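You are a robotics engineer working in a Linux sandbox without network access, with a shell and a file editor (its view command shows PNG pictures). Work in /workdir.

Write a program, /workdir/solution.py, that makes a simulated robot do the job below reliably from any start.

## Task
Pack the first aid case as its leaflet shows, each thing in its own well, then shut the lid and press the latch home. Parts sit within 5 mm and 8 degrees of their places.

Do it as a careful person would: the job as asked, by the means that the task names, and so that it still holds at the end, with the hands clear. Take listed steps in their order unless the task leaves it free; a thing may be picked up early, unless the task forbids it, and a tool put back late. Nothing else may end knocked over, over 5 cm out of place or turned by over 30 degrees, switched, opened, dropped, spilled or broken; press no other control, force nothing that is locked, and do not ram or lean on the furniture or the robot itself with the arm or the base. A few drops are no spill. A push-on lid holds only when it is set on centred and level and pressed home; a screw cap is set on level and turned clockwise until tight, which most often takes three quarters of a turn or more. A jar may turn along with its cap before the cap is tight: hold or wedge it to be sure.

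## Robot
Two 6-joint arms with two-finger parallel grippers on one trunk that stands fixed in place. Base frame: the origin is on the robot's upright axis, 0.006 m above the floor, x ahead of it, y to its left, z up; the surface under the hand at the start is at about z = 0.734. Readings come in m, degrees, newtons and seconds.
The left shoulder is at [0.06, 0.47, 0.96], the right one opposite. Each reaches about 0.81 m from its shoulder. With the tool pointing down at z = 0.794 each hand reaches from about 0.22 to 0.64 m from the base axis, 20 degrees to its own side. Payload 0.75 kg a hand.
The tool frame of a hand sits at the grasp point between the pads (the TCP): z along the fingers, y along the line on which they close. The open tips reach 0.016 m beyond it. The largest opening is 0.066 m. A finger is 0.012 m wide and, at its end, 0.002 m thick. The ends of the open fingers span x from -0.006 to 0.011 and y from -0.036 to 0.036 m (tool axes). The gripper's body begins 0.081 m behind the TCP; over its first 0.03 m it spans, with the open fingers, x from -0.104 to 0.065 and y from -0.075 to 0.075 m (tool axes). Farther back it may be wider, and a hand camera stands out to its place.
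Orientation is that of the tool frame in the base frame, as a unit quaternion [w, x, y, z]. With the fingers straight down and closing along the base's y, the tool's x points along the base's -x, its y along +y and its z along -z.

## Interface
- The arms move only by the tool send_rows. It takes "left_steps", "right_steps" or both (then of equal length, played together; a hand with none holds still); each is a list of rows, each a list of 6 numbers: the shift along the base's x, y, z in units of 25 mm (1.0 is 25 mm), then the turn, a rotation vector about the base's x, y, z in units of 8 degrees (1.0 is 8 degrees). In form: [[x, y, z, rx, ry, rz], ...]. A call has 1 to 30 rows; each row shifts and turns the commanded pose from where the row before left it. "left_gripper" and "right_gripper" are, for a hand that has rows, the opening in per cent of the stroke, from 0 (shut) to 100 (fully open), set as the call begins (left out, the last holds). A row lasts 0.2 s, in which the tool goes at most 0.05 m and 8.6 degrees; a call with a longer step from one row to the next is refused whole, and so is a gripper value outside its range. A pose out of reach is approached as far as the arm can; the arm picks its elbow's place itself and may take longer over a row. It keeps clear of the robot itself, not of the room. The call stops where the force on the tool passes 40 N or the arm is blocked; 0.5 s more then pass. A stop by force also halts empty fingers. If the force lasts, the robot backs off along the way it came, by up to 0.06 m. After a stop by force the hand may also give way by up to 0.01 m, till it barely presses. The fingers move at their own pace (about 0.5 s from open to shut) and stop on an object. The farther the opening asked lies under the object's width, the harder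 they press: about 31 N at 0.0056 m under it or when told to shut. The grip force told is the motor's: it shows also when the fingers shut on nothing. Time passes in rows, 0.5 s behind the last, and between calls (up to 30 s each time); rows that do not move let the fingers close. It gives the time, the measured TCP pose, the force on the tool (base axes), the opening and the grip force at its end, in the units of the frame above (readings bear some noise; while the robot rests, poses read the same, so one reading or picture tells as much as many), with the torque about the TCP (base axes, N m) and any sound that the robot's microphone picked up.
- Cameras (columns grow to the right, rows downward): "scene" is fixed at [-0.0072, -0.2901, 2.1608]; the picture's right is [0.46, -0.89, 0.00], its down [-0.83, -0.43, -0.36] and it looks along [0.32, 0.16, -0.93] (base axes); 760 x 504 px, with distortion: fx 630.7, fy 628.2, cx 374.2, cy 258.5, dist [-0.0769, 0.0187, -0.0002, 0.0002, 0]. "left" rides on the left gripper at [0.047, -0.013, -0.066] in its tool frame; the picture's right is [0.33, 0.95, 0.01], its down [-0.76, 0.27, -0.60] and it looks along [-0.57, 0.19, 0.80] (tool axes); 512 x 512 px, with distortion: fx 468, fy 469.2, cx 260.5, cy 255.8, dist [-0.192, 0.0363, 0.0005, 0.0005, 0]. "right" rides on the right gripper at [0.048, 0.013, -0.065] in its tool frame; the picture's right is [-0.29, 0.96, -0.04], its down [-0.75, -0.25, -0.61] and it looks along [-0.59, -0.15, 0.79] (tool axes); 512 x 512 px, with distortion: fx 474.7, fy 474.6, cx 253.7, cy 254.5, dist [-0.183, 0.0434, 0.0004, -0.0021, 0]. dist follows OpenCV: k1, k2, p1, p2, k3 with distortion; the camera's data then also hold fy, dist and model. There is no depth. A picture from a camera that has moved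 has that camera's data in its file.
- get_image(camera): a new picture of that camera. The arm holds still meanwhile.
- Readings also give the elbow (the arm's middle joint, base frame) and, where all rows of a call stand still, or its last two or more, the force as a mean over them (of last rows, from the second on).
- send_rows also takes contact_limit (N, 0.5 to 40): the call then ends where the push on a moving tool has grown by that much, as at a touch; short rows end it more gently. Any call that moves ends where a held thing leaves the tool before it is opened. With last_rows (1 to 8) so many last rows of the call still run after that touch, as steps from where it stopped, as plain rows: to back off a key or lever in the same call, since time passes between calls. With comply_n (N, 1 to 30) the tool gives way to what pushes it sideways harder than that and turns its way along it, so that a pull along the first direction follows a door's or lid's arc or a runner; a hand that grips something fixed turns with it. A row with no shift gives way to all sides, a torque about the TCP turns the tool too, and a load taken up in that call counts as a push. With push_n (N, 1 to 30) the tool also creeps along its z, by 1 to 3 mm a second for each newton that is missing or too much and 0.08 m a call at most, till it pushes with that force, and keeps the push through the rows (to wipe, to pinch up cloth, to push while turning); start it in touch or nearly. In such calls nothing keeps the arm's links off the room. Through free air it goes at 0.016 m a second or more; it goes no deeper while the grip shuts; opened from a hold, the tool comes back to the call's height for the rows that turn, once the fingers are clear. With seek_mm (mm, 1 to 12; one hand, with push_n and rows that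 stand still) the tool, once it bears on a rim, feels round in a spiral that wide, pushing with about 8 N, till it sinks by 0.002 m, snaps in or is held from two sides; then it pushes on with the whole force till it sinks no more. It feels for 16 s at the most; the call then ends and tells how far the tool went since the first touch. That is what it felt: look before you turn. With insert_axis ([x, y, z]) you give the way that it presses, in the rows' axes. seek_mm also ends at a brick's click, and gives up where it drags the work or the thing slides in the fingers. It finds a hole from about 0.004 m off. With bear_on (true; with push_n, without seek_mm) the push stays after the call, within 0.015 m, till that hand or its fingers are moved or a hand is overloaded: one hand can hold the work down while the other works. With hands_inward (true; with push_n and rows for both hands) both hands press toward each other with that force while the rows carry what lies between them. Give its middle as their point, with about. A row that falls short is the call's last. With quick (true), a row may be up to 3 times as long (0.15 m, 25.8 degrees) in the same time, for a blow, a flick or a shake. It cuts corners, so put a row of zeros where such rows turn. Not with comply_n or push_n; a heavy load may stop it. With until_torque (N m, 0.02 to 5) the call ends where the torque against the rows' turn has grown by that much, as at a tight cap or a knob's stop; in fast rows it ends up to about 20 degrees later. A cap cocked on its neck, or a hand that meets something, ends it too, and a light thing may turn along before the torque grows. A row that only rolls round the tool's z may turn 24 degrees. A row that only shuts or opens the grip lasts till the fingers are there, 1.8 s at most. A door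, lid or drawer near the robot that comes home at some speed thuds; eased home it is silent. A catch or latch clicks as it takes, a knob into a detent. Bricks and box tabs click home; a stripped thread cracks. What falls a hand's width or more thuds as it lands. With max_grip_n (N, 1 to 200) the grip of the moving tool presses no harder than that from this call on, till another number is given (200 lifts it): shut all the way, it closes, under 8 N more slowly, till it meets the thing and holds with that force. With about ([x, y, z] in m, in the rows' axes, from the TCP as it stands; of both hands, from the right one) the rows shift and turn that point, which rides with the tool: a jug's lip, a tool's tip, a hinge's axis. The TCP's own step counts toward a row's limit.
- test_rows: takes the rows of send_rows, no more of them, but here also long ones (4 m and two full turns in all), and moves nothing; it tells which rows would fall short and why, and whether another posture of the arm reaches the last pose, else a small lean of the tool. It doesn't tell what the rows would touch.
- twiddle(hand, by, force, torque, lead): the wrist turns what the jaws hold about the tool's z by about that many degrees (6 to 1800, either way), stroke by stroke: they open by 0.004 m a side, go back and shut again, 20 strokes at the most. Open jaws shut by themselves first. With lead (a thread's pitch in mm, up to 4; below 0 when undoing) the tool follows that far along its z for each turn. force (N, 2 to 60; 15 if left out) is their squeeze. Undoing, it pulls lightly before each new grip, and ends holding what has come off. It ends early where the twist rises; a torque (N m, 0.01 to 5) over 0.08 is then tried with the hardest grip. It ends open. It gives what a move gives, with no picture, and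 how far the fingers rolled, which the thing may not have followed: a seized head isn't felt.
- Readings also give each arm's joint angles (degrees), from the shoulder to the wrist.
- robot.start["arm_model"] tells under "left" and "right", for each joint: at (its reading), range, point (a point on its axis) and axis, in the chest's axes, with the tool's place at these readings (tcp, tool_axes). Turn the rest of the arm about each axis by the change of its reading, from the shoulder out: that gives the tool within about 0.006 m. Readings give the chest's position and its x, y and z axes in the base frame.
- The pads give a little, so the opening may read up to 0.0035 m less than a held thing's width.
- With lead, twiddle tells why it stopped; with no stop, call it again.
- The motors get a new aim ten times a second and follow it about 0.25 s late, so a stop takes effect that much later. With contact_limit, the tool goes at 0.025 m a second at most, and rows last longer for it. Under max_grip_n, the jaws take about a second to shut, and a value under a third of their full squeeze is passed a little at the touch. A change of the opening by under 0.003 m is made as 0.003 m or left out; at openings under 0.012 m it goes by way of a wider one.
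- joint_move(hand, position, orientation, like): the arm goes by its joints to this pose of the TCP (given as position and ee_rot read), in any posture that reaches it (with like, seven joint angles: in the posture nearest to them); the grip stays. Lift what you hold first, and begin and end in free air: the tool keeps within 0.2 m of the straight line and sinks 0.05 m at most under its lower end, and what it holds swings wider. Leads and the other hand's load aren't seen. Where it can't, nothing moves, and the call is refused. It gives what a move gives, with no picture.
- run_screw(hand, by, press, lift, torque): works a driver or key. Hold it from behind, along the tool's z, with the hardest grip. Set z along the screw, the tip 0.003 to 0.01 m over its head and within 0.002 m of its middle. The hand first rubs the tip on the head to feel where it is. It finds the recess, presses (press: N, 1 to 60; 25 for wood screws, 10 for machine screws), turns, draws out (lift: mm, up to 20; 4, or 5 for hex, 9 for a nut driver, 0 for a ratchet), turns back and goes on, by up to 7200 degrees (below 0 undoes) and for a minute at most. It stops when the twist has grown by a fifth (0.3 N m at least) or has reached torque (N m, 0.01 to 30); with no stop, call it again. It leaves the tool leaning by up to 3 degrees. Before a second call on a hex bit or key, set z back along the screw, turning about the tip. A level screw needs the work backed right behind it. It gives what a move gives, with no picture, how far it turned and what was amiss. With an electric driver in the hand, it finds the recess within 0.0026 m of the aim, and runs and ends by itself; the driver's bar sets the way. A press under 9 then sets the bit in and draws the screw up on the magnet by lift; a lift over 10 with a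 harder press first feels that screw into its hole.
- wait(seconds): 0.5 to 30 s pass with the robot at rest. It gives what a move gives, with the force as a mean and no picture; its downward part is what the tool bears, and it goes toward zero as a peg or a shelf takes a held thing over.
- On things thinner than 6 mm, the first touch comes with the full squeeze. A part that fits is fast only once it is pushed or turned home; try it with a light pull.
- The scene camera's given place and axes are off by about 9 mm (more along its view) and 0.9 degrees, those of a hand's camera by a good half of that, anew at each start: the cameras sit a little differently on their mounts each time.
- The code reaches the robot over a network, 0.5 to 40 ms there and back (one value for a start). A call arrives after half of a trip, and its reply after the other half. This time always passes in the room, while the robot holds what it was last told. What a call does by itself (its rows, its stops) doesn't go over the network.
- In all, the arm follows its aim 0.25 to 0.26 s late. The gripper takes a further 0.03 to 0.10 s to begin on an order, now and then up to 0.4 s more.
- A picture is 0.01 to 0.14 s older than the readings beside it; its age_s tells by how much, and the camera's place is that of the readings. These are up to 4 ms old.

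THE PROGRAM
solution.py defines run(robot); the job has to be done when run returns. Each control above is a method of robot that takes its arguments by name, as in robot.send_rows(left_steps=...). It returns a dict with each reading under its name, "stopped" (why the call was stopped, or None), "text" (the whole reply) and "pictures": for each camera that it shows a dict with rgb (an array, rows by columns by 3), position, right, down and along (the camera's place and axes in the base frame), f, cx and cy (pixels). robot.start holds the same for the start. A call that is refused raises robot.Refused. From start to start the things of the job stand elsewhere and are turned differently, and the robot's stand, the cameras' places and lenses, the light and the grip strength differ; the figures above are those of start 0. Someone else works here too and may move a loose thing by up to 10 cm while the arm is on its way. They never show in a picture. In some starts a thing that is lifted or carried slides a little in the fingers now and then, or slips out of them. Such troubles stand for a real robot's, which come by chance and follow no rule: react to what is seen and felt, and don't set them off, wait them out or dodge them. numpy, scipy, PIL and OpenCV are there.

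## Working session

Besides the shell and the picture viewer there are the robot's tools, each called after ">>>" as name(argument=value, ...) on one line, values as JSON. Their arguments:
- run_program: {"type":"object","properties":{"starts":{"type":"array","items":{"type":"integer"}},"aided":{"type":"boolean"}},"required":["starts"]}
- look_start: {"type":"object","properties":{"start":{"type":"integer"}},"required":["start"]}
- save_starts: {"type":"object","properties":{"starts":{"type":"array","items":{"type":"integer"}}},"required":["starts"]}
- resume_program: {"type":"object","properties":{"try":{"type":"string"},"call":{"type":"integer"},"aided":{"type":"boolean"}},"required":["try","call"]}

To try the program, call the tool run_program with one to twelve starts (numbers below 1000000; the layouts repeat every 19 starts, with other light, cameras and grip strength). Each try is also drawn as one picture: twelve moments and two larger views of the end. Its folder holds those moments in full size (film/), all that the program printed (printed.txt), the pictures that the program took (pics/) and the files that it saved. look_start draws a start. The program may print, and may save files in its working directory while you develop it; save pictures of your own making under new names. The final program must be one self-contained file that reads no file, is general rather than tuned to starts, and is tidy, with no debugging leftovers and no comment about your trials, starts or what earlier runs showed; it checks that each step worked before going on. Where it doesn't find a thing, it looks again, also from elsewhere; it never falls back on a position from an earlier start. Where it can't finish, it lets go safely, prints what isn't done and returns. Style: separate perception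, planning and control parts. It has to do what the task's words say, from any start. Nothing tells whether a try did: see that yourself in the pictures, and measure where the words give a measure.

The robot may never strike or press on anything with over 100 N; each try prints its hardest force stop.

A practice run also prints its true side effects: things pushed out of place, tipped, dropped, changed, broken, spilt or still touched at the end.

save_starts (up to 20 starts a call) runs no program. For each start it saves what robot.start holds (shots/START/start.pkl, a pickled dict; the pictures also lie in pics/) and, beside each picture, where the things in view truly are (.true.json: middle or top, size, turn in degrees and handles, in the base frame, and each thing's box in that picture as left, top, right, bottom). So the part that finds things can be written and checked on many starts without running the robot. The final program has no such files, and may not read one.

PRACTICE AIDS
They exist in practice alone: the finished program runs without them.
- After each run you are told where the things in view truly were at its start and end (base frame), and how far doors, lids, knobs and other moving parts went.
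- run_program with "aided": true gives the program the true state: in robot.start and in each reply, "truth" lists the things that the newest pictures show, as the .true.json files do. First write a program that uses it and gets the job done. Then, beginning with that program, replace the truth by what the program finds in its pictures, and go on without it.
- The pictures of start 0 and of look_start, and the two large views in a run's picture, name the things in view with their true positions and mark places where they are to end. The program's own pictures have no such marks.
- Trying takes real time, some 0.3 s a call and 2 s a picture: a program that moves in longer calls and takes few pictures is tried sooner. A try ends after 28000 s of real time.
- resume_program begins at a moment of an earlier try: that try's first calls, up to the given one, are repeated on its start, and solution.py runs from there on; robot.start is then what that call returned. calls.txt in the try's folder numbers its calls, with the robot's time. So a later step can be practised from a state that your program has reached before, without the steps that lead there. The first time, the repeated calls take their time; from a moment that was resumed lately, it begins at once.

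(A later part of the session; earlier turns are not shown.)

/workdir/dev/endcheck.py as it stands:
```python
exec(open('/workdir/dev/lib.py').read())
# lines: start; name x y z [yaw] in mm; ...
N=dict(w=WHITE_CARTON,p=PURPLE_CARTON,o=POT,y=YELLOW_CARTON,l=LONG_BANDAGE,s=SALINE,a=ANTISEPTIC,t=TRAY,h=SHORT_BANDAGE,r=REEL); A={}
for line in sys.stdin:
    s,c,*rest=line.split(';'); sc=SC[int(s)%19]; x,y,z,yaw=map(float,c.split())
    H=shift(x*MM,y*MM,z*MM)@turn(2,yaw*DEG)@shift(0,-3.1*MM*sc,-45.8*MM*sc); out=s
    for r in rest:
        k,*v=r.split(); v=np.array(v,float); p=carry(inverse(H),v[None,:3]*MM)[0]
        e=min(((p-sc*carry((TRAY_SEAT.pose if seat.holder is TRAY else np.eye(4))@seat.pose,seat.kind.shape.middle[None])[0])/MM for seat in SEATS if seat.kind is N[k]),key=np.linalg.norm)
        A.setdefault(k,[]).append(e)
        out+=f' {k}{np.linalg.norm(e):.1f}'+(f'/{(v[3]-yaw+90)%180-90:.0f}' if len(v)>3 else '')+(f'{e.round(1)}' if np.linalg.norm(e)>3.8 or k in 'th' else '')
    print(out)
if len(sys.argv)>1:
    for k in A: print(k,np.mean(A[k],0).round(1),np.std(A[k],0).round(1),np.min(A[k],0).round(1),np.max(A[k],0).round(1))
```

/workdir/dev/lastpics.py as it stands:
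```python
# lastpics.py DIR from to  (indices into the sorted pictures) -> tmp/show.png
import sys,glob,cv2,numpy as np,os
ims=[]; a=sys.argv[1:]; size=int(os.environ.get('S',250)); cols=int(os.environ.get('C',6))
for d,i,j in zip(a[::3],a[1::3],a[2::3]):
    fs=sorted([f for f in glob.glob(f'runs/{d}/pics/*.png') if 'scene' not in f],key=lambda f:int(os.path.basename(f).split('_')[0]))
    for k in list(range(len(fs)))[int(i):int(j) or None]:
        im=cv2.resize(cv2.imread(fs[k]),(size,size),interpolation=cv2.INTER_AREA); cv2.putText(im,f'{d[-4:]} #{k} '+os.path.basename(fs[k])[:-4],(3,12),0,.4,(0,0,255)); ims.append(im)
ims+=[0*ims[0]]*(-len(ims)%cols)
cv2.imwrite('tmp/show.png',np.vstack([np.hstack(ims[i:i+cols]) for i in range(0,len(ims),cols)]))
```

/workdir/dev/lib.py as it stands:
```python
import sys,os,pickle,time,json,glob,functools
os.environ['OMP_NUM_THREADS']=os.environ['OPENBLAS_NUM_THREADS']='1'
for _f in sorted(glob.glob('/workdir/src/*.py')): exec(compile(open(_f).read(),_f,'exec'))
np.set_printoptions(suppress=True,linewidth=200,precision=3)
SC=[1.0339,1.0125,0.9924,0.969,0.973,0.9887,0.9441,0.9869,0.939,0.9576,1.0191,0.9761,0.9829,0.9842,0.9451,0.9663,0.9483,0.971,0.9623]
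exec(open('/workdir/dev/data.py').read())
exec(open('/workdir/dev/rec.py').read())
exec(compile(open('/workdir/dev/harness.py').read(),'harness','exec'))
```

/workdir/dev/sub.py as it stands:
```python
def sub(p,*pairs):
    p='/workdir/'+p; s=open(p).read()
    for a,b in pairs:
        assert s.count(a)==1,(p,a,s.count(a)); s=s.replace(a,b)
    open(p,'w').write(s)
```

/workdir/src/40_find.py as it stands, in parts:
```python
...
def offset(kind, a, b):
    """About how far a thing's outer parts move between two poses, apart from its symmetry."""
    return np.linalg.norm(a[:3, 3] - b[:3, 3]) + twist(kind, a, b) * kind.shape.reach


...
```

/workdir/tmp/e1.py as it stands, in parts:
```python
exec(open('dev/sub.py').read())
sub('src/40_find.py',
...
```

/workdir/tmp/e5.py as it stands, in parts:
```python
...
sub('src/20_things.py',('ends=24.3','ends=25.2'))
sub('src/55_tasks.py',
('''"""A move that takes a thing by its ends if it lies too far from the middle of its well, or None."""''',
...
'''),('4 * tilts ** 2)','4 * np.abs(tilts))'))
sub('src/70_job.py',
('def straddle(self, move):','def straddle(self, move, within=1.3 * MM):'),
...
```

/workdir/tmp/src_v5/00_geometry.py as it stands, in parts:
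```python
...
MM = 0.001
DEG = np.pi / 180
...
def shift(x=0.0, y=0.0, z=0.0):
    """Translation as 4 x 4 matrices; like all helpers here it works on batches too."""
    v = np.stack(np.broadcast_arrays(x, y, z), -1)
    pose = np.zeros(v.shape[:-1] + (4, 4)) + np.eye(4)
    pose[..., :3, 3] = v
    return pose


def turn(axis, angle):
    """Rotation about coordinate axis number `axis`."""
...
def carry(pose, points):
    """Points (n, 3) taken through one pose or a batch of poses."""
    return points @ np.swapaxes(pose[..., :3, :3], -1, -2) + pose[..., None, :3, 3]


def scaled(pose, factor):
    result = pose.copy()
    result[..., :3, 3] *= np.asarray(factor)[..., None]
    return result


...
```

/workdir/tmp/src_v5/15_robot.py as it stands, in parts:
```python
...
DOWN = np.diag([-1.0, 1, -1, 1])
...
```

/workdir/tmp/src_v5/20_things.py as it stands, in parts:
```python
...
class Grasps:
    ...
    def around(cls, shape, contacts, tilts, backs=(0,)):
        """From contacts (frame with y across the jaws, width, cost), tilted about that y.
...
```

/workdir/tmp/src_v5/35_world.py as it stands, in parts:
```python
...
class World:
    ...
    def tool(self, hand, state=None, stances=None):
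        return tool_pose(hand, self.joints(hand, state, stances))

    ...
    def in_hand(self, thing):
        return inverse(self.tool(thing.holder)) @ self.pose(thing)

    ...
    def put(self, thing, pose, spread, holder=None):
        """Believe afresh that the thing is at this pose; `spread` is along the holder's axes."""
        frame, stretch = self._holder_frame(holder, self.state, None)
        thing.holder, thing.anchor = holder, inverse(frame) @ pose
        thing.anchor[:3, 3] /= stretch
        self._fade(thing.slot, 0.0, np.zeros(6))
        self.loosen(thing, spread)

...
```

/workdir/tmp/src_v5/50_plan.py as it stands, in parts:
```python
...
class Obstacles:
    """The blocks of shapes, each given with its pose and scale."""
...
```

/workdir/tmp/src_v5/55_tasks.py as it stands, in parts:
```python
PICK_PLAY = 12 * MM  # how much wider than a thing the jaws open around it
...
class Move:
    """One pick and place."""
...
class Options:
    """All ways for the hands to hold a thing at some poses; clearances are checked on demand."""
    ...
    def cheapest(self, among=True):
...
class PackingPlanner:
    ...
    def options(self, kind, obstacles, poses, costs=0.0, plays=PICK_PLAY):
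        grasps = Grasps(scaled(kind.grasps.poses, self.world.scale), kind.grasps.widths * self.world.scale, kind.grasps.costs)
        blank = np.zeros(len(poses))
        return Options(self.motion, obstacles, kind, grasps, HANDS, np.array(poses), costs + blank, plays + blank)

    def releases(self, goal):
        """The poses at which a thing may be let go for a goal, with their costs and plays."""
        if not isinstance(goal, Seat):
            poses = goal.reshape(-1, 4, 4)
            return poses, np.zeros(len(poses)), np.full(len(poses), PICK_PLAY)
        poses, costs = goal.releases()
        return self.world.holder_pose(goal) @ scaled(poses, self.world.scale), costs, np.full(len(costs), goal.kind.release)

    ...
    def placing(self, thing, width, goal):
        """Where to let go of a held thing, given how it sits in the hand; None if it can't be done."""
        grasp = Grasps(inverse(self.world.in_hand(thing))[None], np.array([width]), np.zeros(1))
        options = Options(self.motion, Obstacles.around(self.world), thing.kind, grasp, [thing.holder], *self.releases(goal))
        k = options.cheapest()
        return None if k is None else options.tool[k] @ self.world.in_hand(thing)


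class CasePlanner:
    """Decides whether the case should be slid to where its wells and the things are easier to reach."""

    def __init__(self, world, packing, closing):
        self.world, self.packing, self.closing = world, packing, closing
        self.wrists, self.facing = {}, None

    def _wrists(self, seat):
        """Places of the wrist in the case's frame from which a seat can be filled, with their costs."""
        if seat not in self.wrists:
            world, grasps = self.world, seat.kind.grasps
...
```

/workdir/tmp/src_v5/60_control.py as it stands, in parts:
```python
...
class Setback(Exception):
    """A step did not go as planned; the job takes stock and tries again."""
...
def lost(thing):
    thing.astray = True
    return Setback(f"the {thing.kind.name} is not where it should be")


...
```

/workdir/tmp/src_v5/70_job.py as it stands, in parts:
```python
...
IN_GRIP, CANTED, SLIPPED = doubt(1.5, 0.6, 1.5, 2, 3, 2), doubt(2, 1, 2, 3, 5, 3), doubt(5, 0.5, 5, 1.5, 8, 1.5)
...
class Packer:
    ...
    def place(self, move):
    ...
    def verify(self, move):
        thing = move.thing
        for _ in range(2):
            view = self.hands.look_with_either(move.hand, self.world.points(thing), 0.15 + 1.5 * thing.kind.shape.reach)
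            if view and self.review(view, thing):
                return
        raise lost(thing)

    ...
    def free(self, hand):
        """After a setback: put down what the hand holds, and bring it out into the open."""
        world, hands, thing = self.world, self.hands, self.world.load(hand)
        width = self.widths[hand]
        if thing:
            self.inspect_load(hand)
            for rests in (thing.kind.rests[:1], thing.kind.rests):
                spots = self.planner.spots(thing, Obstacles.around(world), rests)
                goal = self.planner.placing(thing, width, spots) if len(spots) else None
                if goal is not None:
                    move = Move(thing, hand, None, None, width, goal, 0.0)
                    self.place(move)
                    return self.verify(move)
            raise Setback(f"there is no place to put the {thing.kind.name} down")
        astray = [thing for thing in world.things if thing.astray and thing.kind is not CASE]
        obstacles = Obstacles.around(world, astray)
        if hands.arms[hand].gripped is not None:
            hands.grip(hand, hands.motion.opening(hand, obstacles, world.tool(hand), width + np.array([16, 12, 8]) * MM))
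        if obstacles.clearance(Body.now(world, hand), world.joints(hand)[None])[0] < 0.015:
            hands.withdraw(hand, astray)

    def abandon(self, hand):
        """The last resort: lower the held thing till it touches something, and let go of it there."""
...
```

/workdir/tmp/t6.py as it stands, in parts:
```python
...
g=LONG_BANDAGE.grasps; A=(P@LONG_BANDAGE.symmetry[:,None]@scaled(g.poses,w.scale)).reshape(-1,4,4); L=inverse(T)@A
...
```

```bash
cd /workdir; sed -i 's/^w.state\[SCALE\].*/w.state[SCALE]=SC[16]; w.state[HEIGHT]=.7375; w.covariance[SCALE,SCALE]=1e-6/' tmp/t6.py; python3 tmp/t6.py
```

```text
True (618.0 261.1 749.6 | 70.5 68.6 -70.4)
True (617.1 261.4 755.0 | 71.3 68.0 -71.2) (615.8 290.3 793.2 | 129.9 123.9 0.1)
tilt 0.5 roll in tool -28.6 2.4 38.4 [-1.     0.     0.007]
(-0.7 2.4 32.5 | 0.4 0.4 -0.0) -28.0 0.0 5.7 [-1. -0.  0.]
(-0.7 2.5 28.7 | 0.4 0.4 -0.0) -28.0 0.0 9.5 [-1. -0.  0.]
(5.9 2.5 28.7 | 0.4 0.4 -0.0) -34.6 0.0 9.5 [-1. -0.  0.]
-28.3 0.2 7.8 [-0.996 -0.014  0.087] 0.55 pad in roll 0.9 -0.6 -30.8 [False, True, True]
-28.1 0.3 8.3 [-0.994 -0.011  0.108] 0.56 pad in roll 1.0 -0.6 -30.7 [False, True, True]
-28.1 0.3 8.5 [-0.993 -0.01   0.117] 0.55 pad in roll 1.1 -0.6 -30.6 [False, True, True]
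-28.0 0.3 8.6 [-0.992 -0.009  0.122] 0.54 pad in roll 1.2 -0.6 -30.6 [False, True, True]
-28.0 0.4 8.6 [-0.992 -0.009  0.128] 0.53 pad in roll 1.3 -0.6 -30.6 [False, True, True]
-28.0 0.4 8.7 [-0.992 -0.008  0.129] 0.55 pad in roll 1.3 -0.6 -30.6 [False, True, True]
-28.0 0.4 8.7 [-0.991 -0.008  0.131] 0.53 pad in roll 1.3 -0.6 -30.6 [False, True, True]
-27.9 0.4 8.7 [-0.991 -0.008  0.133] 0.53 pad in roll 1.3 -0.6 -30.5 [False, True, True]
```

```bash
cd /workdir; cat > tmp/e.py <<'E'
exec(open('dev/sub.py').read())
sub('src/55_tasks.py',
('''    def releases(self, goal):
        """The poses at which a thing may be let go for a goal, with their costs and plays."""
        if not isinstance(goal, Seat):
            poses = goal.reshape(-1, 4, 4)
            return poses, np.zeros(len(poses)), np.full(len(poses), PICK_PLAY)
''','''    def releases(self, goal, gaps=(0.0,)):
        """The poses at which a thing may be let go for a goal, with their costs and plays; on the table, `gaps` mm above it."""
        if not isinstance(goal, Seat):
            poses = (shift(z=np.array(gaps) * MM) @ goal.reshape(-1, 1, 4, 4)).reshape(-1, 4, 4)
            return poses, np.resize(gaps, len(poses)), np.full(len(poses), PICK_PLAY)
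'''),
('''        options = Options(self.motion, Obstacles.around(self.world), thing.kind, grasp, [thing.holder], *self.releases(goal))
        k = options.cheapest()
        return None if k is None else options.tool[k] @ self.world.in_hand(thing)
''','''        options = Options(self.motion, Obstacles.around(self.world), thing.kind, grasp, [thing.holder],
                          *self.releases(goal, (0.0, 3.0, 8.0, 16.0)))
        k = options.cheapest()
        return None if k is None else options.tool[k] @ self.world.in_hand(thing)

    def resting_place(self, thing, width):
        """A free pose on the table for a held thing: on its usual face, else on another, else as it hangs; or None."""
        kind, hanging = thing.kind, scaled(DOWN @ self.world.in_hand(thing), 0)
        hanging[2, 3] = -carry(hanging, kind.shape.skin)[:, 2].min()
        for rests in (kind.rests[:1], kind.rests, [hanging]):
            spots = self.spots(thing, Obstacles.around(self.world), rests)
            if len(spots) and (pose := self.placing(thing, width, spots)) is not None:
                return min(spots, key=lambda spot: offset(kind, spot, pose))
        return None
'''))
sub('src/70_job.py',
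('''            for rests in (thing.kind.rests[:1], thing.kind.rests):
                spots = self.planner.spots(thing, Obstacles.around(world), rests)
                goal = self.planner.placing(thing, width, spots) if len(spots) else None
                if goal is not None:
                    move = Move(thing, hand, None, None, width, goal, 0.0)
                    self.place(move)
                    return self.verify(move)
            raise Setback(f"there is no place to put the {thing.kind.name} down")
''','''            move = Move(thing, hand, None, None, width, self.planner.resting_place(thing, width), 0.0)
            if move.goal is None:
                self.abandon(hand)
                raise lost(thing)
            self.place(move)
            return self.verify(move)
'''))
E
python3 tmp/e.py; awk 'length>130' src/*.py; grep -n "def scaled" -A6 src/00*; grep -n "def lost" -A6 src/*.py; cat >> tmp/t6.py <<'E'
H0=w.in_hand(t)
for dz,a in((0,0),(-2,0),(-6,0),(-14,0),(-30,0),(0,60),(0,100),(0,-30)):
    w.put(t,w.tool('left')@shift(z=dz*MM)@turn(1,a*DEG)@H0,IN_GRIP,'left'); t0=time.time(); g=job.planner.resting_place(t,.0283)
    print(dz,a,g is not None and (mm(g[:3,3]),g[2,2].round(2),mm(job.planner.placing(t,.0283,g)[:3,3])),round(time.time()-t0,1))
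E
python3 tmp/t6.py | tail -8; S=200 C=8 python3 dev/lastpics.py 091_start9503 -48 0
```

```text
76:def scaled(pose, factor):
77-    result = pose.copy()
78-    result[..., :3, 3] *= np.asarray(factor)[..., None]
79-    return result
80-
81-
82-def heading(vector):
src/60_control.py:19:def lost(thing):
src/60_control.py-20-    thing.astray = True
src/60_control.py-21-    return Setback(f"the {thing.kind.name} is not where it should be")
src/60_control.py-22-
src/60_control.py-23-
src/60_control.py-24-class Arm:
src/60_control.py-25-    """Moves one arm along joint paths, leading it by what its weight and friction will take."""
0 0 ('365.0 275.0 755.2', np.float64(0.0), '365.0 275.0 758.2') 0.1
-2 0 ('365.0 275.0 755.2', np.float64(0.0), '365.0 275.0 758.2') 0.1
-6 0 ('365.0 275.0 755.2', np.float64(0.0), '365.0 275.0 763.2') 0.1
-14 0 ('365.0 275.0 755.2', np.float64(0.0), '365.0 275.0 771.2') 0.1
-30 0 False 0.1
0 60 ('365.0 275.0 788.9', np.float64(1.0), '365.0 275.0 788.9') 0.1
0 100 ('365.0 275.0 788.9', np.float64(1.0), '365.0 275.0 788.9') 0.1
0 -30 ('365.0 275.0 755.2', np.float64(0.0), '365.0 275.0 755.2') 0.1
```

View /workdir/tmp/show.png

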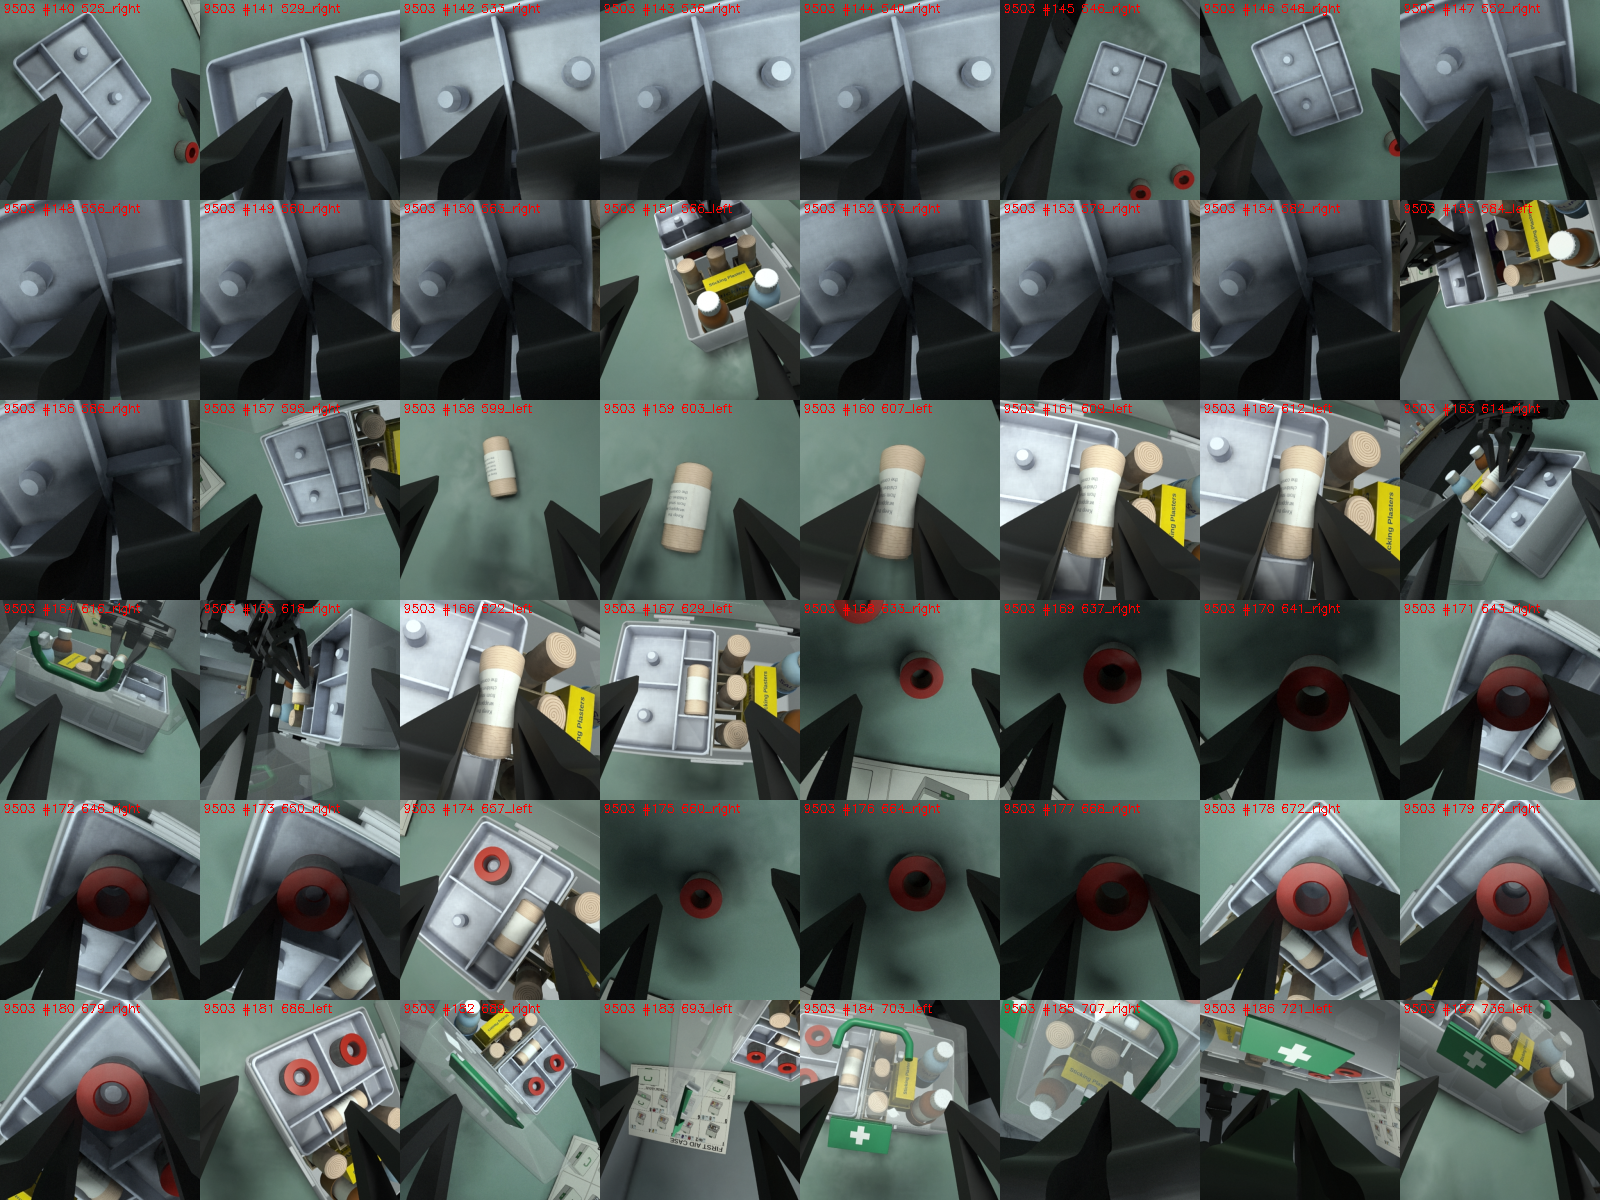

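```bash
cd /workdir; cat src/*.py > solution.py; cp solution.py tmp/solution_v6.py; rm -rf tmp/src_v6; cp -r src tmp/src_v6
```

```text
(no output)
```

>>> run_program(starts=[9506,9507,9511,9514,9517,9518,9535])

```text
start 9506: the program ran to its end; ended at 1807 s after 699 calls; force stops 0; side effects: none; picture: runs/093_start9506/film.png
truly, at the start (base frame, m): first aid case middle [0.47, -0.245, 0.781], turned -88.0 degrees; white dressing carton middle [0.467, -0.71, 0.752], turned 14.0 degrees; purple lozenge carton middle [0.365, -0.629, 0.759], turned 60.0 degrees; yellow plaster carton middle [0.321, 0.148, 0.772], turned -2.0 degrees; small saline bottle middle [0.331, -0.202, 0.791], turned -176.0 degrees; small antiseptic bottle middle [0.43, -0.025, 0.791], turned 87.0 degrees; red balm pot middle [0.352, -0.06, 0.757], turned 165.0 degrees; long crepe bandage middle [0.531, 0.251, 0.749]; long crepe bandage middle [0.625, 0.18, 0.749]; long crepe bandage middle [0.428, 0.068, 0.749]; lift out tray middle [0.423, -0.518, 0.749], turned -65.0 degrees; short crepe bandage middle [0.551, -0.548, 0.747]; plaster tape reel middle [0.583, -0.15, 0.748], turned -160.0 degrees; plaster tape reel middle [0.635, 0.074, 0.748], turned -69.0 degrees; green latch middle [0.617, -0.24, 0.989], turned to 70.0 degrees (shut 0.0, open 80.0); case lid middle [0.603, -0.241, 0.895], turned to 110.0 degrees (shut 0.0, open 110.0)
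truly, at the end (base frame, m): first aid case middle [0.378, -0.069, 0.781], turned -100.0 degrees; white dressing carton middle [0.393, 0.016, 0.757], turned 79.0 degrees; yellow plaster carton middle [0.365, -0.122, 0.777], turned -100.0 degrees; small saline bottle middle [0.395, -0.171, 0.796], turned -165.0 degrees; small antiseptic bottle middle [0.321, -0.158, 0.796], turned -92.0 degrees; red balm pot middle [0.349, -0.03, 0.762], turned -83.0 degrees; long crepe bandage middle [0.373, -0.083, 0.787]; long crepe bandage middle [0.326, -0.077, 0.787]; long crepe bandage middle [0.42, -0.093, 0.787]; lift out tray middle [0.389, -0.004, 0.81], turned -101.0 degrees; short crepe bandage middle [0.381, -0.038, 0.811]; plaster tape reel middle [0.428, 0.007, 0.813], turned 117.0 degrees; plaster tape reel middle [0.357, 0.021, 0.813], turned -31.0 degrees
truly, parts that move: green latch turns from 0 (shut) to 80 (open) degrees: 70 at the start, -0 to 70 on the way, -0 at the end; case lid turns from 0 (shut) to 110 (open) degrees: 110 at the start, -0 to 110 on the way, -0 at the end; green case handle turns from 0 (shut) to 90 (open) degrees: 0 at the start, 0 to 0.1 on the way, -0 at the end
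The case is packed, shut and latched.

start 9507: the program ran to its end; ended at 1756 s after 626 calls; force stops 0; side effects: none; picture: runs/093_start9507/film.png
truly, at the start (base frame, m): first aid case middle [0.5, 0.062, 0.796], turned 165.0 degrees; white dressing carton middle [0.499, -0.309, 0.767], turned -7.0 degrees; purple lozenge carton middle [0.55, 0.352, 0.774], turned 4.0 degrees; yellow plaster carton middle [0.432, -0.42, 0.787], turned 34.0 degrees; small saline bottle middle [0.436, 0.468, 0.807], turned 17.0 degrees; small antiseptic bottle middle [0.442, 0.342, 0.807], turned -56.0 degrees; red balm pot middle [0.385, 0.334, 0.771], turned -2.0 degrees; long crepe bandage middle [0.313, 0.228, 0.763]; long crepe bandage middle [0.295, 0.355, 0.763]; long crepe bandage middle [0.614, 0.446, 0.763]; lift out tray middle [0.373, -0.251, 0.763], turned -81.0 degrees; short crepe bandage middle [0.248, 0.448, 0.761]; plaster tape reel middle [0.327, -0.397, 0.762], turned -120.0 degrees; plaster tape reel middle [0.593, -0.161, 0.762], turned -97.0 degrees; green latch middle [0.46, -0.086, 1.014], turned to 70.0 degrees (shut 0.0, open 80.0); case lid middle [0.464, -0.073, 0.916], turned to 110.0 degrees (shut 0.0, open 110.0)
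truly, at the end (base frame, m): first aid case middle [0.391, -0.05, 0.796], turned -171.0 degrees; white dressing carton middle [0.482, -0.033, 0.772], turned -171.0 degrees; yellow plaster carton middle [0.334, -0.057, 0.793], turned -171.0 degrees; small saline bottle middle [0.296, -0.1, 0.812], turned 74.0 degrees; small antiseptic bottle middle [0.284, -0.024, 0.812], turned 52.0 degrees; red balm pot middle [0.421, -0.008, 0.777], turned -24.0 degrees; long crepe bandage middle [0.375, -0.049, 0.803]; long crepe bandage middle [0.368, 0.0, 0.803]; long crepe bandage middle [0.383, -0.098, 0.803]; lift out tray middle [0.459, -0.038, 0.827], turned -171.0 degrees; short crepe bandage middle [0.422, -0.044, 0.829]; plaster tape reel middle [0.483, -0.072, 0.83], turned 11.0 degrees; plaster tape reel middle [0.472, 0.001, 0.83], turned 179.0 degrees
truly, parts that move: green latch turns from 0 (shut) to 80 (open) degrees: 70 at the start, -0 to 70 on the way, -0 at the end; case lid turns from 0 (shut) to 110 (open) degrees: 110 at the start, -0 to 110 on the way, -0 at the end; green case handle turns from 0 (shut) to 90 (open) degrees: 0 at the start, 0 to 0.1 on the way, -0 at the end
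Setback: the purple lozenge carton is not where it should be.
The case is packed, shut and latched.

start 9511: the program ran to its end; ended at 1892 s after 688 calls; force stops 0; side effects: none; picture: runs/093_start9511/film.png
truly, at the start (base frame, m): first aid case middle [0.47, 0.072, 0.786], turned -96.0 degrees; white dressing carton middle [0.594, -0.361, 0.757], turned 164.0 degrees; purple lozenge carton middle [0.451, 0.488, 0.764], turned -175.0 degrees; yellow plaster carton middle [0.617, 0.377, 0.777], turned -4.0 degrees; small saline bottle middle [0.417, 0.254, 0.797], turned -152.0 degrees; small antiseptic bottle middle [0.316, 0.435, 0.797], turned -73.0 degrees; red balm pot middle [0.537, -0.228, 0.761], turned 59.0 degrees; long crepe bandage middle [0.267, 0.13, 0.753]; long crepe bandage middle [0.492, 0.358, 0.753]; long crepe bandage middle [0.525, 0.306, 0.753]; lift out tray middle [0.38, -0.185, 0.753], turned -124.0 degrees; short crepe bandage middle [0.348, 0.346, 0.752]; plaster tape reel middle [0.559, -0.142, 0.753], turned 152.0 degrees; plaster tape reel middle [0.508, -0.166, 0.753], turned -91.0 degrees; green latch middle [0.621, 0.057, 1.001], turned to 70.0 degrees (shut 0.0, open 80.0); case lid middle [0.607, 0.059, 0.905], turned to 110.0 degrees (shut 0.0, open 110.0)
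truly, at the end (base frame, m): first aid case middle [0.352, 0.037, 0.786], turned -83.0 degrees; white dressing carton middle [0.337, 0.126, 0.762], turned 97.0 degrees; yellow plaster carton middle [0.357, -0.019, 0.782], turned 98.0 degrees; small saline bottle middle [0.4, -0.06, 0.802], turned -57.0 degrees; small antiseptic bottle middle [0.323, -0.068, 0.802], turned 32.0 degrees; red balm pot middle [0.311, 0.067, 0.767], turned 82.0 degrees; long crepe bandage middle [0.402, 0.026, 0.792]; long crepe bandage middle [0.352, 0.02, 0.792]; long crepe bandage middle [0.302, 0.013, 0.793]; lift out tray middle [0.34, 0.102, 0.816], turned -83.0 degrees; short crepe bandage middle [0.345, 0.063, 0.818]; plaster tape reel middle [0.302, 0.117, 0.82], turned 135.0 degrees; plaster tape reel middle [0.375, 0.126, 0.82], turned -116.0 degrees
truly, parts that move: green latch turns from 0 (shut) to 80 (open) degrees: 70 at the start, -0 to 80 on the way, -0 at the end; case lid turns from 0 (shut) to 110 (open) degrees: 110 at the start, -0 to 110 on the way, -0 at the end; green case handle turns from 0 (shut) to 90 (open) degrees: 0 at the start, 0 to 0.1 on the way, -0 at the end
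Setback: the yellow plaster carton is not where it should be.
The case is packed, shut and latched.

start 9514: the program ran to its end; ended at 1926 s after 719 calls; force stops 0; side effects: none; picture: runs/093_start9514/film.png
truly, at the start (base frame, m): first aid case middle [0.554, -0.037, 0.795], turned 172.0 degrees; white dressing carton middle [0.36, -0.471, 0.766], turned 131.0 degrees; purple lozenge carton middle [0.441, 0.213, 0.773], turned -26.0 degrees; yellow plaster carton middle [0.729, 0.225, 0.786], turned 150.0 degrees; small saline bottle middle [0.582, 0.43, 0.805], turned 81.0 degrees; small antiseptic bottle middle [0.422, 0.445, 0.805], turned -7.0 degrees; red balm pot middle [0.34, -0.364, 0.77], turned 114.0 degrees; long crepe bandage middle [0.338, 0.188, 0.763]; long crepe bandage middle [0.535, 0.163, 0.763]; long crepe bandage middle [0.343, 0.348, 0.763]; lift out tray middle [0.478, -0.234, 0.762], turned 89.0 degrees; short crepe bandage middle [0.588, -0.4, 0.761]; plaster tape reel middle [0.448, -0.417, 0.762], turned -15.0 degrees; plaster tape reel middle [0.488, 0.346, 0.762], turned 174.0 degrees; green latch middle [0.534, -0.183, 1.003], turned to 70.0 degrees (shut 0.0, open 80.0); case lid middle [0.536, -0.17, 0.909], turned to 110.0 degrees (shut 0.0, open 110.0)
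truly, at the end (base frame, m): first aid case middle [0.427, -0.067, 0.795], turned -160.0 degrees; purple lozenge carton middle [0.47, -0.082, 0.778], turned 20.0 degrees; yellow plaster carton middle [0.375, -0.082, 0.791], turned 20.0 degrees; small saline bottle middle [0.347, -0.132, 0.81], turned 93.0 degrees; small antiseptic bottle middle [0.321, -0.062, 0.81], turned -159.0 degrees; red balm pot middle [0.447, -0.023, 0.775], turned -49.0 degrees; long crepe bandage middle [0.428, -0.117, 0.8]; long crepe bandage middle [0.412, -0.07, 0.8]; long crepe bandage middle [0.395, -0.026, 0.8]; lift out tray middle [0.488, -0.041, 0.823], turned -160.0 degrees; short crepe bandage middle [0.453, -0.053, 0.826]; plaster tape reel middle [0.517, -0.069, 0.827], turned 72.0 degrees; plaster tape reel middle [0.492, -0.002, 0.827], turned -151.0 degrees
truly, parts that move: green latch turns from 0 (shut) to 80 (open) degrees: 70 at the start, -0 to 70 on the way, -0 at the end; case lid turns from 0 (shut) to 110 (open) degrees: 110 at the start, -0 to 110 on the way, -0 at the end; green case handle turns from 0 (shut) to 90 (open) degrees: 0 at the start, 0 to 0.1 on the way, -0 at the end
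Setback: stopped in row 6 (left hand): the held thing left the tool; the commanded pose is now the measured one.
Setback: the yellow plaster carton is not where it should be.
The case is packed, shut and latched.

start 9517: the program ran to its end; ended at 1835 s after 716 calls; force stops 0; side effects: none; picture: runs/093_start9517/film.png
truly, at the start (base frame, m): first aid case middle [0.594, -0.108, 0.782], turned 79.0 degrees; white dressing carton middle [0.414, -0.571, 0.753], turned -86.0 degrees; purple lozenge carton middle [0.383, 0.096, 0.759], turned -96.0 degrees; yellow plaster carton middle [0.596, 0.107, 0.773], turned 174.0 degrees; small saline bottle middle [0.428, 0.307, 0.792], turned 21.0 degrees; small antiseptic bottle middle [0.441, 0.247, 0.792], turned -160.0 degrees; red balm pot middle [0.305, -0.231, 0.757], turned 71.0 degrees; long crepe bandage middle [0.519, 0.361, 0.749]; long crepe bandage middle [0.461, 0.147, 0.749]; long crepe bandage middle [0.641, 0.299, 0.749]; lift out tray middle [0.344, -0.391, 0.749], turned -144.0 degrees; short crepe bandage middle [0.326, -0.067, 0.747]; plaster tape reel middle [0.427, -0.272, 0.748], turned -171.0 degrees; plaster tape reel middle [0.36, 0.37, 0.748], turned -74.0 degrees; green latch middle [0.446, -0.079, 0.996], turned to 70.0 degrees (shut 0.0, open 80.0); case lid middle [0.459, -0.081, 0.899], turned to 110.0 degrees (shut 0.0, open 110.0)
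truly, at the end (base frame, m): first aid case middle [0.39, 0.023, 0.782], turned 103.0 degrees; white dressing carton middle [0.412, -0.064, 0.758], turned -77.0 degrees; purple lozenge carton middle [0.369, -0.017, 0.765], turned -77.0 degrees; yellow plaster carton middle [0.379, 0.077, 0.778], turned 104.0 degrees; small saline bottle middle [0.332, 0.112, 0.798], turned 179.0 degrees; small antiseptic bottle middle [0.406, 0.129, 0.798], turned 43.0 degrees; red balm pot middle [0.433, -0.002, 0.762], turned -43.0 degrees; long crepe bandage middle [0.436, 0.051, 0.788]; long crepe bandage middle [0.339, 0.028, 0.788]; long crepe bandage middle [0.388, 0.041, 0.788]; lift out tray middle [0.408, -0.042, 0.811], turned 103.0 degrees; short crepe bandage middle [0.401, -0.003, 0.813]; plaster tape reel middle [0.378, -0.069, 0.815], turned 175.0 degrees; plaster tape reel middle [0.448, -0.053, 0.815], turned 49.0 degrees
truly, parts that move: green latch turns from 0 (shut) to 80 (open) degrees: 70 at the start, -0 to 70.1 on the way, -0 at the end; case lid turns from 0 (shut) to 110 (open) degrees: 110 at the start, -0 to 110 on the way, -0 at the end; green case handle turns from 0 (shut) to 90 (open) degrees: 0 at the start, 0 to 0.1 on the way, -0 at the end
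Setback: the purple lozenge carton is not where it should be.
The case is packed, shut and latched.

start 9518: the program ran to its end; ended at 2149 s after 829 calls; force stops 0; side effects: none; picture: runs/093_start9518/film.png
truly, at the start (base frame, m): first aid case middle [0.466, -0.052, 0.778], turned -89.0 degrees; white dressing carton middle [0.613, -0.419, 0.749], turned -4.0 degrees; purple lozenge carton middle [0.555, 0.37, 0.756], turned 92.0 degrees; yellow plaster carton middle [0.571, 0.299, 0.769], turned -42.0 degrees; small saline bottle middle [0.603, 0.1, 0.789], turned 48.0 degrees; small antiseptic bottle middle [0.606, 0.171, 0.789], turned 26.0 degrees; red balm pot middle [0.395, -0.308, 0.754], turned -22.0 degrees; long crepe bandage middle [0.479, 0.178, 0.746]; long crepe bandage middle [0.294, 0.239, 0.746]; long crepe bandage middle [0.353, 0.167, 0.746]; lift out tray middle [0.474, -0.49, 0.745], turned 120.0 degrees; short crepe bandage middle [0.601, -0.231, 0.744]; plaster tape reel middle [0.28, 0.311, 0.745], turned 113.0 degrees; plaster tape reel middle [0.605, -0.167, 0.745], turned 110.0 degrees; green latch middle [0.616, -0.048, 0.99], turned to 70.0 degrees (shut 0.0, open 80.0); case lid middle [0.602, -0.049, 0.895], turned to 110.0 degrees (shut 0.0, open 110.0)
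truly, at the end (base frame, m): first aid case middle [0.412, -0.055, 0.778], turned -89.0 degrees; white dressing carton middle [0.409, 0.032, 0.754], turned -89.0 degrees; yellow plaster carton middle [0.409, -0.11, 0.774], turned -89.0 degrees; small saline bottle middle [0.449, -0.155, 0.794], turned 73.0 degrees; small antiseptic bottle middle [0.374, -0.155, 0.794], turned 12.0 degrees; red balm pot middle [0.374, -0.021, 0.759], turned -137.0 degrees; long crepe bandage middle [0.46, -0.07, 0.784]; long crepe bandage middle [0.359, -0.071, 0.784]; long crepe bandage middle [0.41, -0.071, 0.784]; lift out tray middle [0.407, 0.013, 0.808], turned -89.0 degrees; short crepe bandage middle [0.409, -0.023, 0.809]; plaster tape reel middle [0.443, 0.032, 0.811], turned -26.0 degrees; plaster tape reel middle [0.371, 0.031, 0.811], turned 38.0 degrees
truly, parts that move: green latch turns from 0 (shut) to 80 (open) degrees: 70 at the start, -0 to 70 on the way, -0 at the end; case lid turns from 0 (shut) to 110 (open) degrees: 110 at the start, -0 to 110 on the way, -0 at the end; green case handle turns from 0 (shut) to 90 (open) degrees: 0 at the start, 0 to 0.1 on the way, -0 at the end
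Setback: the purple lozenge carton is not where it should be.
Setback: the purple lozenge carton is not where it should be.
Setback: the yellow plaster carton sits badly in the fingers.
Setback: the yellow plaster carton sits badly in the fingers.
Setback: the yellow plaster carton sits badly in the fingers.
Setback: the lift out tray is not where it should be.
The case is packed, shut and latched.

start 9535: the program ran to its end; ended at 1969 s after 713 calls; force stops 0; side effects: none; picture: runs/093_start9535/film.png
truly, at the start (base frame, m): first aid case middle [0.515, -0.041, 0.783], turned 4.0 degrees; white dressing carton middle [0.355, -0.528, 0.755], turned 4.0 degrees; purple lozenge carton middle [0.268, -0.502, 0.761], turned 180.0 degrees; yellow plaster carton middle [0.469, 0.212, 0.774], turned 108.0 degrees; small saline bottle middle [0.493, 0.135, 0.793], turned 74.0 degrees; small antiseptic bottle middle [0.639, 0.375, 0.793], turned 161.0 degrees; red balm pot middle [0.68, 0.171, 0.759], turned -15.0 degrees; long crepe bandage middle [0.325, 0.137, 0.751]; long crepe bandage middle [0.608, 0.257, 0.751]; long crepe bandage middle [0.503, 0.354, 0.751]; lift out tray middle [0.359, -0.284, 0.751], turned -8.0 degrees; short crepe bandage middle [0.378, 0.276, 0.749]; plaster tape reel middle [0.456, -0.333, 0.75], turned -41.0 degrees; plaster tape reel middle [0.533, -0.405, 0.75], turned 86.0 degrees; green latch middle [0.504, 0.106, 0.992], turned to 70.0 degrees (shut 0.0, open 80.0); case lid middle [0.505, 0.093, 0.898], turned to 110.0 degrees (shut 0.0, open 110.0)
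truly, at the end (base frame, m): first aid case middle [0.422, -0.027, 0.783], turned -21.0 degrees; yellow plaster carton middle [0.472, -0.049, 0.779], turned -22.0 degrees; small saline bottle middle [0.526, -0.031, 0.798], turned 167.0 degrees; small antiseptic bottle middle [0.499, -0.099, 0.798], turned 175.0 degrees; long crepe bandage middle [0.436, -0.036, 0.789]; long crepe bandage middle [0.419, -0.08, 0.789]; long crepe bandage middle [0.455, 0.01, 0.789]; lift out tray middle [0.359, -0.005, 0.812], turned -21.0 degrees; short crepe bandage middle [0.396, -0.021, 0.814]; plaster tape reel middle [0.355, 0.035, 0.815], turned -178.0 degrees; plaster tape reel middle [0.33, -0.031, 0.815], turned -85.0 degrees
truly, parts that move: green latch turns from 0 (shut) to 80 (open) degrees: 70 at the start, -0 to 70 on the way, -0 at the end; case lid turns from 0 (shut) to 110 (open) degrees: 110 at the start, -0 to 110 on the way, -0 at the end; green case handle turns from 0 (shut) to 90 (open) degrees: 0 at the start, 0 to 0.1 on the way, -0 at the end
Setback: the yellow plaster carton is not where it should be.
The case is packed, shut and latched.
```

```bash
cd /workdir; python3 dev/endcheck.py <<'E'
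9506;378 -69 781 -100.4;w 393 16 757 79;y 365 -122 777 -100;s 395 -171 796;a 321 -158 796;o 349 -30 762;l 373 -83 787;l 326 -77 787;l 420 -93 787;t 389 -4 810 -101;h 381 -38 811;r 428 7 813;r 357 21 813
9507;391 -50 796 -171;w 482 -33 772 -171;y 334 -57 793 -171;s 296 -100 812;a 284 -24 812;o 421 -8 777;l 375 -49 803;l 368 0 803;l 383 -98 803;t 459 -38 827 -171;h 422 -44 829;r 483 -72 830;r 472 1 830
9511;352 37 786 -83;w 337 126 762 97;y 357 -19 782 98;s 400 -60 802;a 323 -68 802;o 311 67 767;l 402 26 792;l 352 20 792;l 302 13 793;t 340 102 816 -83;h 345 63 818;r 302 117 820;r 375 126 820
9514;427 -67 795 -160;p 470 -82 778 20;y 375 -82 791 20;s 347 -132 810;a 321 -62 810;o 447 -23 775;l 428 -117 800;l 412 -70 800;l 395 -26 800;t 488 -41 823 -160;h 453 -53 826;r 517 -69 827;r 492 -2 827
9517;390 23 782 103;w 412 -64 758 -77;p 369 -17 765 -77;y 379 77 778 104;s 332 112 798;a 406 129 798;o 433 -2 762;l 436 51 788;l 339 28 788;l 388 41 788;t 408 -42 811 103;h 401 -3 813;r 378 -69 815;r 448 -53 815
9518;412 -55 778 -89;w 409 32 754 -89;y 409 -110 774 -89;s 449 -155 794;a 374 -155 794;o 374 -21 759;l 460 -70 784;l 359 -71 784;l 410 -71 784;t 407 13 808 -89;h 409 -23 809;r 443 32 811;r 371 31 811
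9535;422 -27 783 -21;y 472 -49 779 -22;s 526 -31 798;a 499 -99 798;l 436 -36 789;l 419 -80 789;l 455 10 789;t 359 -5 812 -21;h 396 -21 814;r 355 35 815;r 330 -31 815
E
python3 - <<'E'
import cv2,numpy as np
ims=[]
for s in (9506,9507,9511,9514,9517,9518,9535):
    im=cv2.imread(f'/workdir/runs/093_start{s}/film.png')[600:,:640]; im=cv2.resize(im,(480,300),interpolation=cv2.INTER_AREA); cv2.putText(im,str(s),(20,20),0,.6,(0,255,255)); ims.append(im)
ims.append(0*im); cv2.imwrite('/workdir/tmp/ends.png',np.vstack([np.hstack(ims[:4]),np.hstack(ims[4:])]))
E
S=160 C=10 python3 dev/lastpics.py 093_start9518 70 170
```

```text
9506 w2.7/-1 y1.0/0 s1.5 a1.1 o1.5 l1.7 l2.5 l1.1 t2.3/-1[-0.6  2.   1.1] h2.8[-2.8  0.3  0.3] r3.4 r2.4
9507 w2.0/0 y1.4/0 s1.8 a1.2 o0.6 l1.1 l1.8 l1.9 t2.7/0[-0.7  1.8  1.8] h3.4[-2.   2.   1.9] r3.1 r3.4
9511 w1.3/0 y1.4/1 s1.1 a0.8 o1.0 l1.9 l1.7 l1.5 t2.1/0[ 1.6 -1.   1.1] h2.9[ 2.5 -0.8  1.3] r3.0 r2.9
9514 p1.4/0 y1.1/0 s1.4 a1.3 o1.9 l2.7 l2.3 l2.9 t1.0/0[-0.8 -0.6  0. ] h2.1[-1.  -1.3  1.2] r1.7 r1.8
9517 w1.4/0 p1.6/0 y1.8/1 s1.6 a2.3 o1.8 l2.3 l2.1 l2.3 t0.3/0[-0.2  0.1  0.3] h2.3[ 1.2 -1.9  0.4] r2.2 r2.0
9518 w2.2/0 y1.3/0 s0.9 a1.4 o1.3 l1.8 l1.8 l1.4 t2.3/0[-1.5 -0.8  1.5] h3.4[-3.3  0.5  0.7] r2.4 r2.4
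9535 y0.9/-1 s1.5 a1.5 l1.3 l1.6 l2.1 t1.7/0[-1.1  0.9  0.9] h2.4[ 1.9 -0.8  1.1] r2.0 r2.5
```

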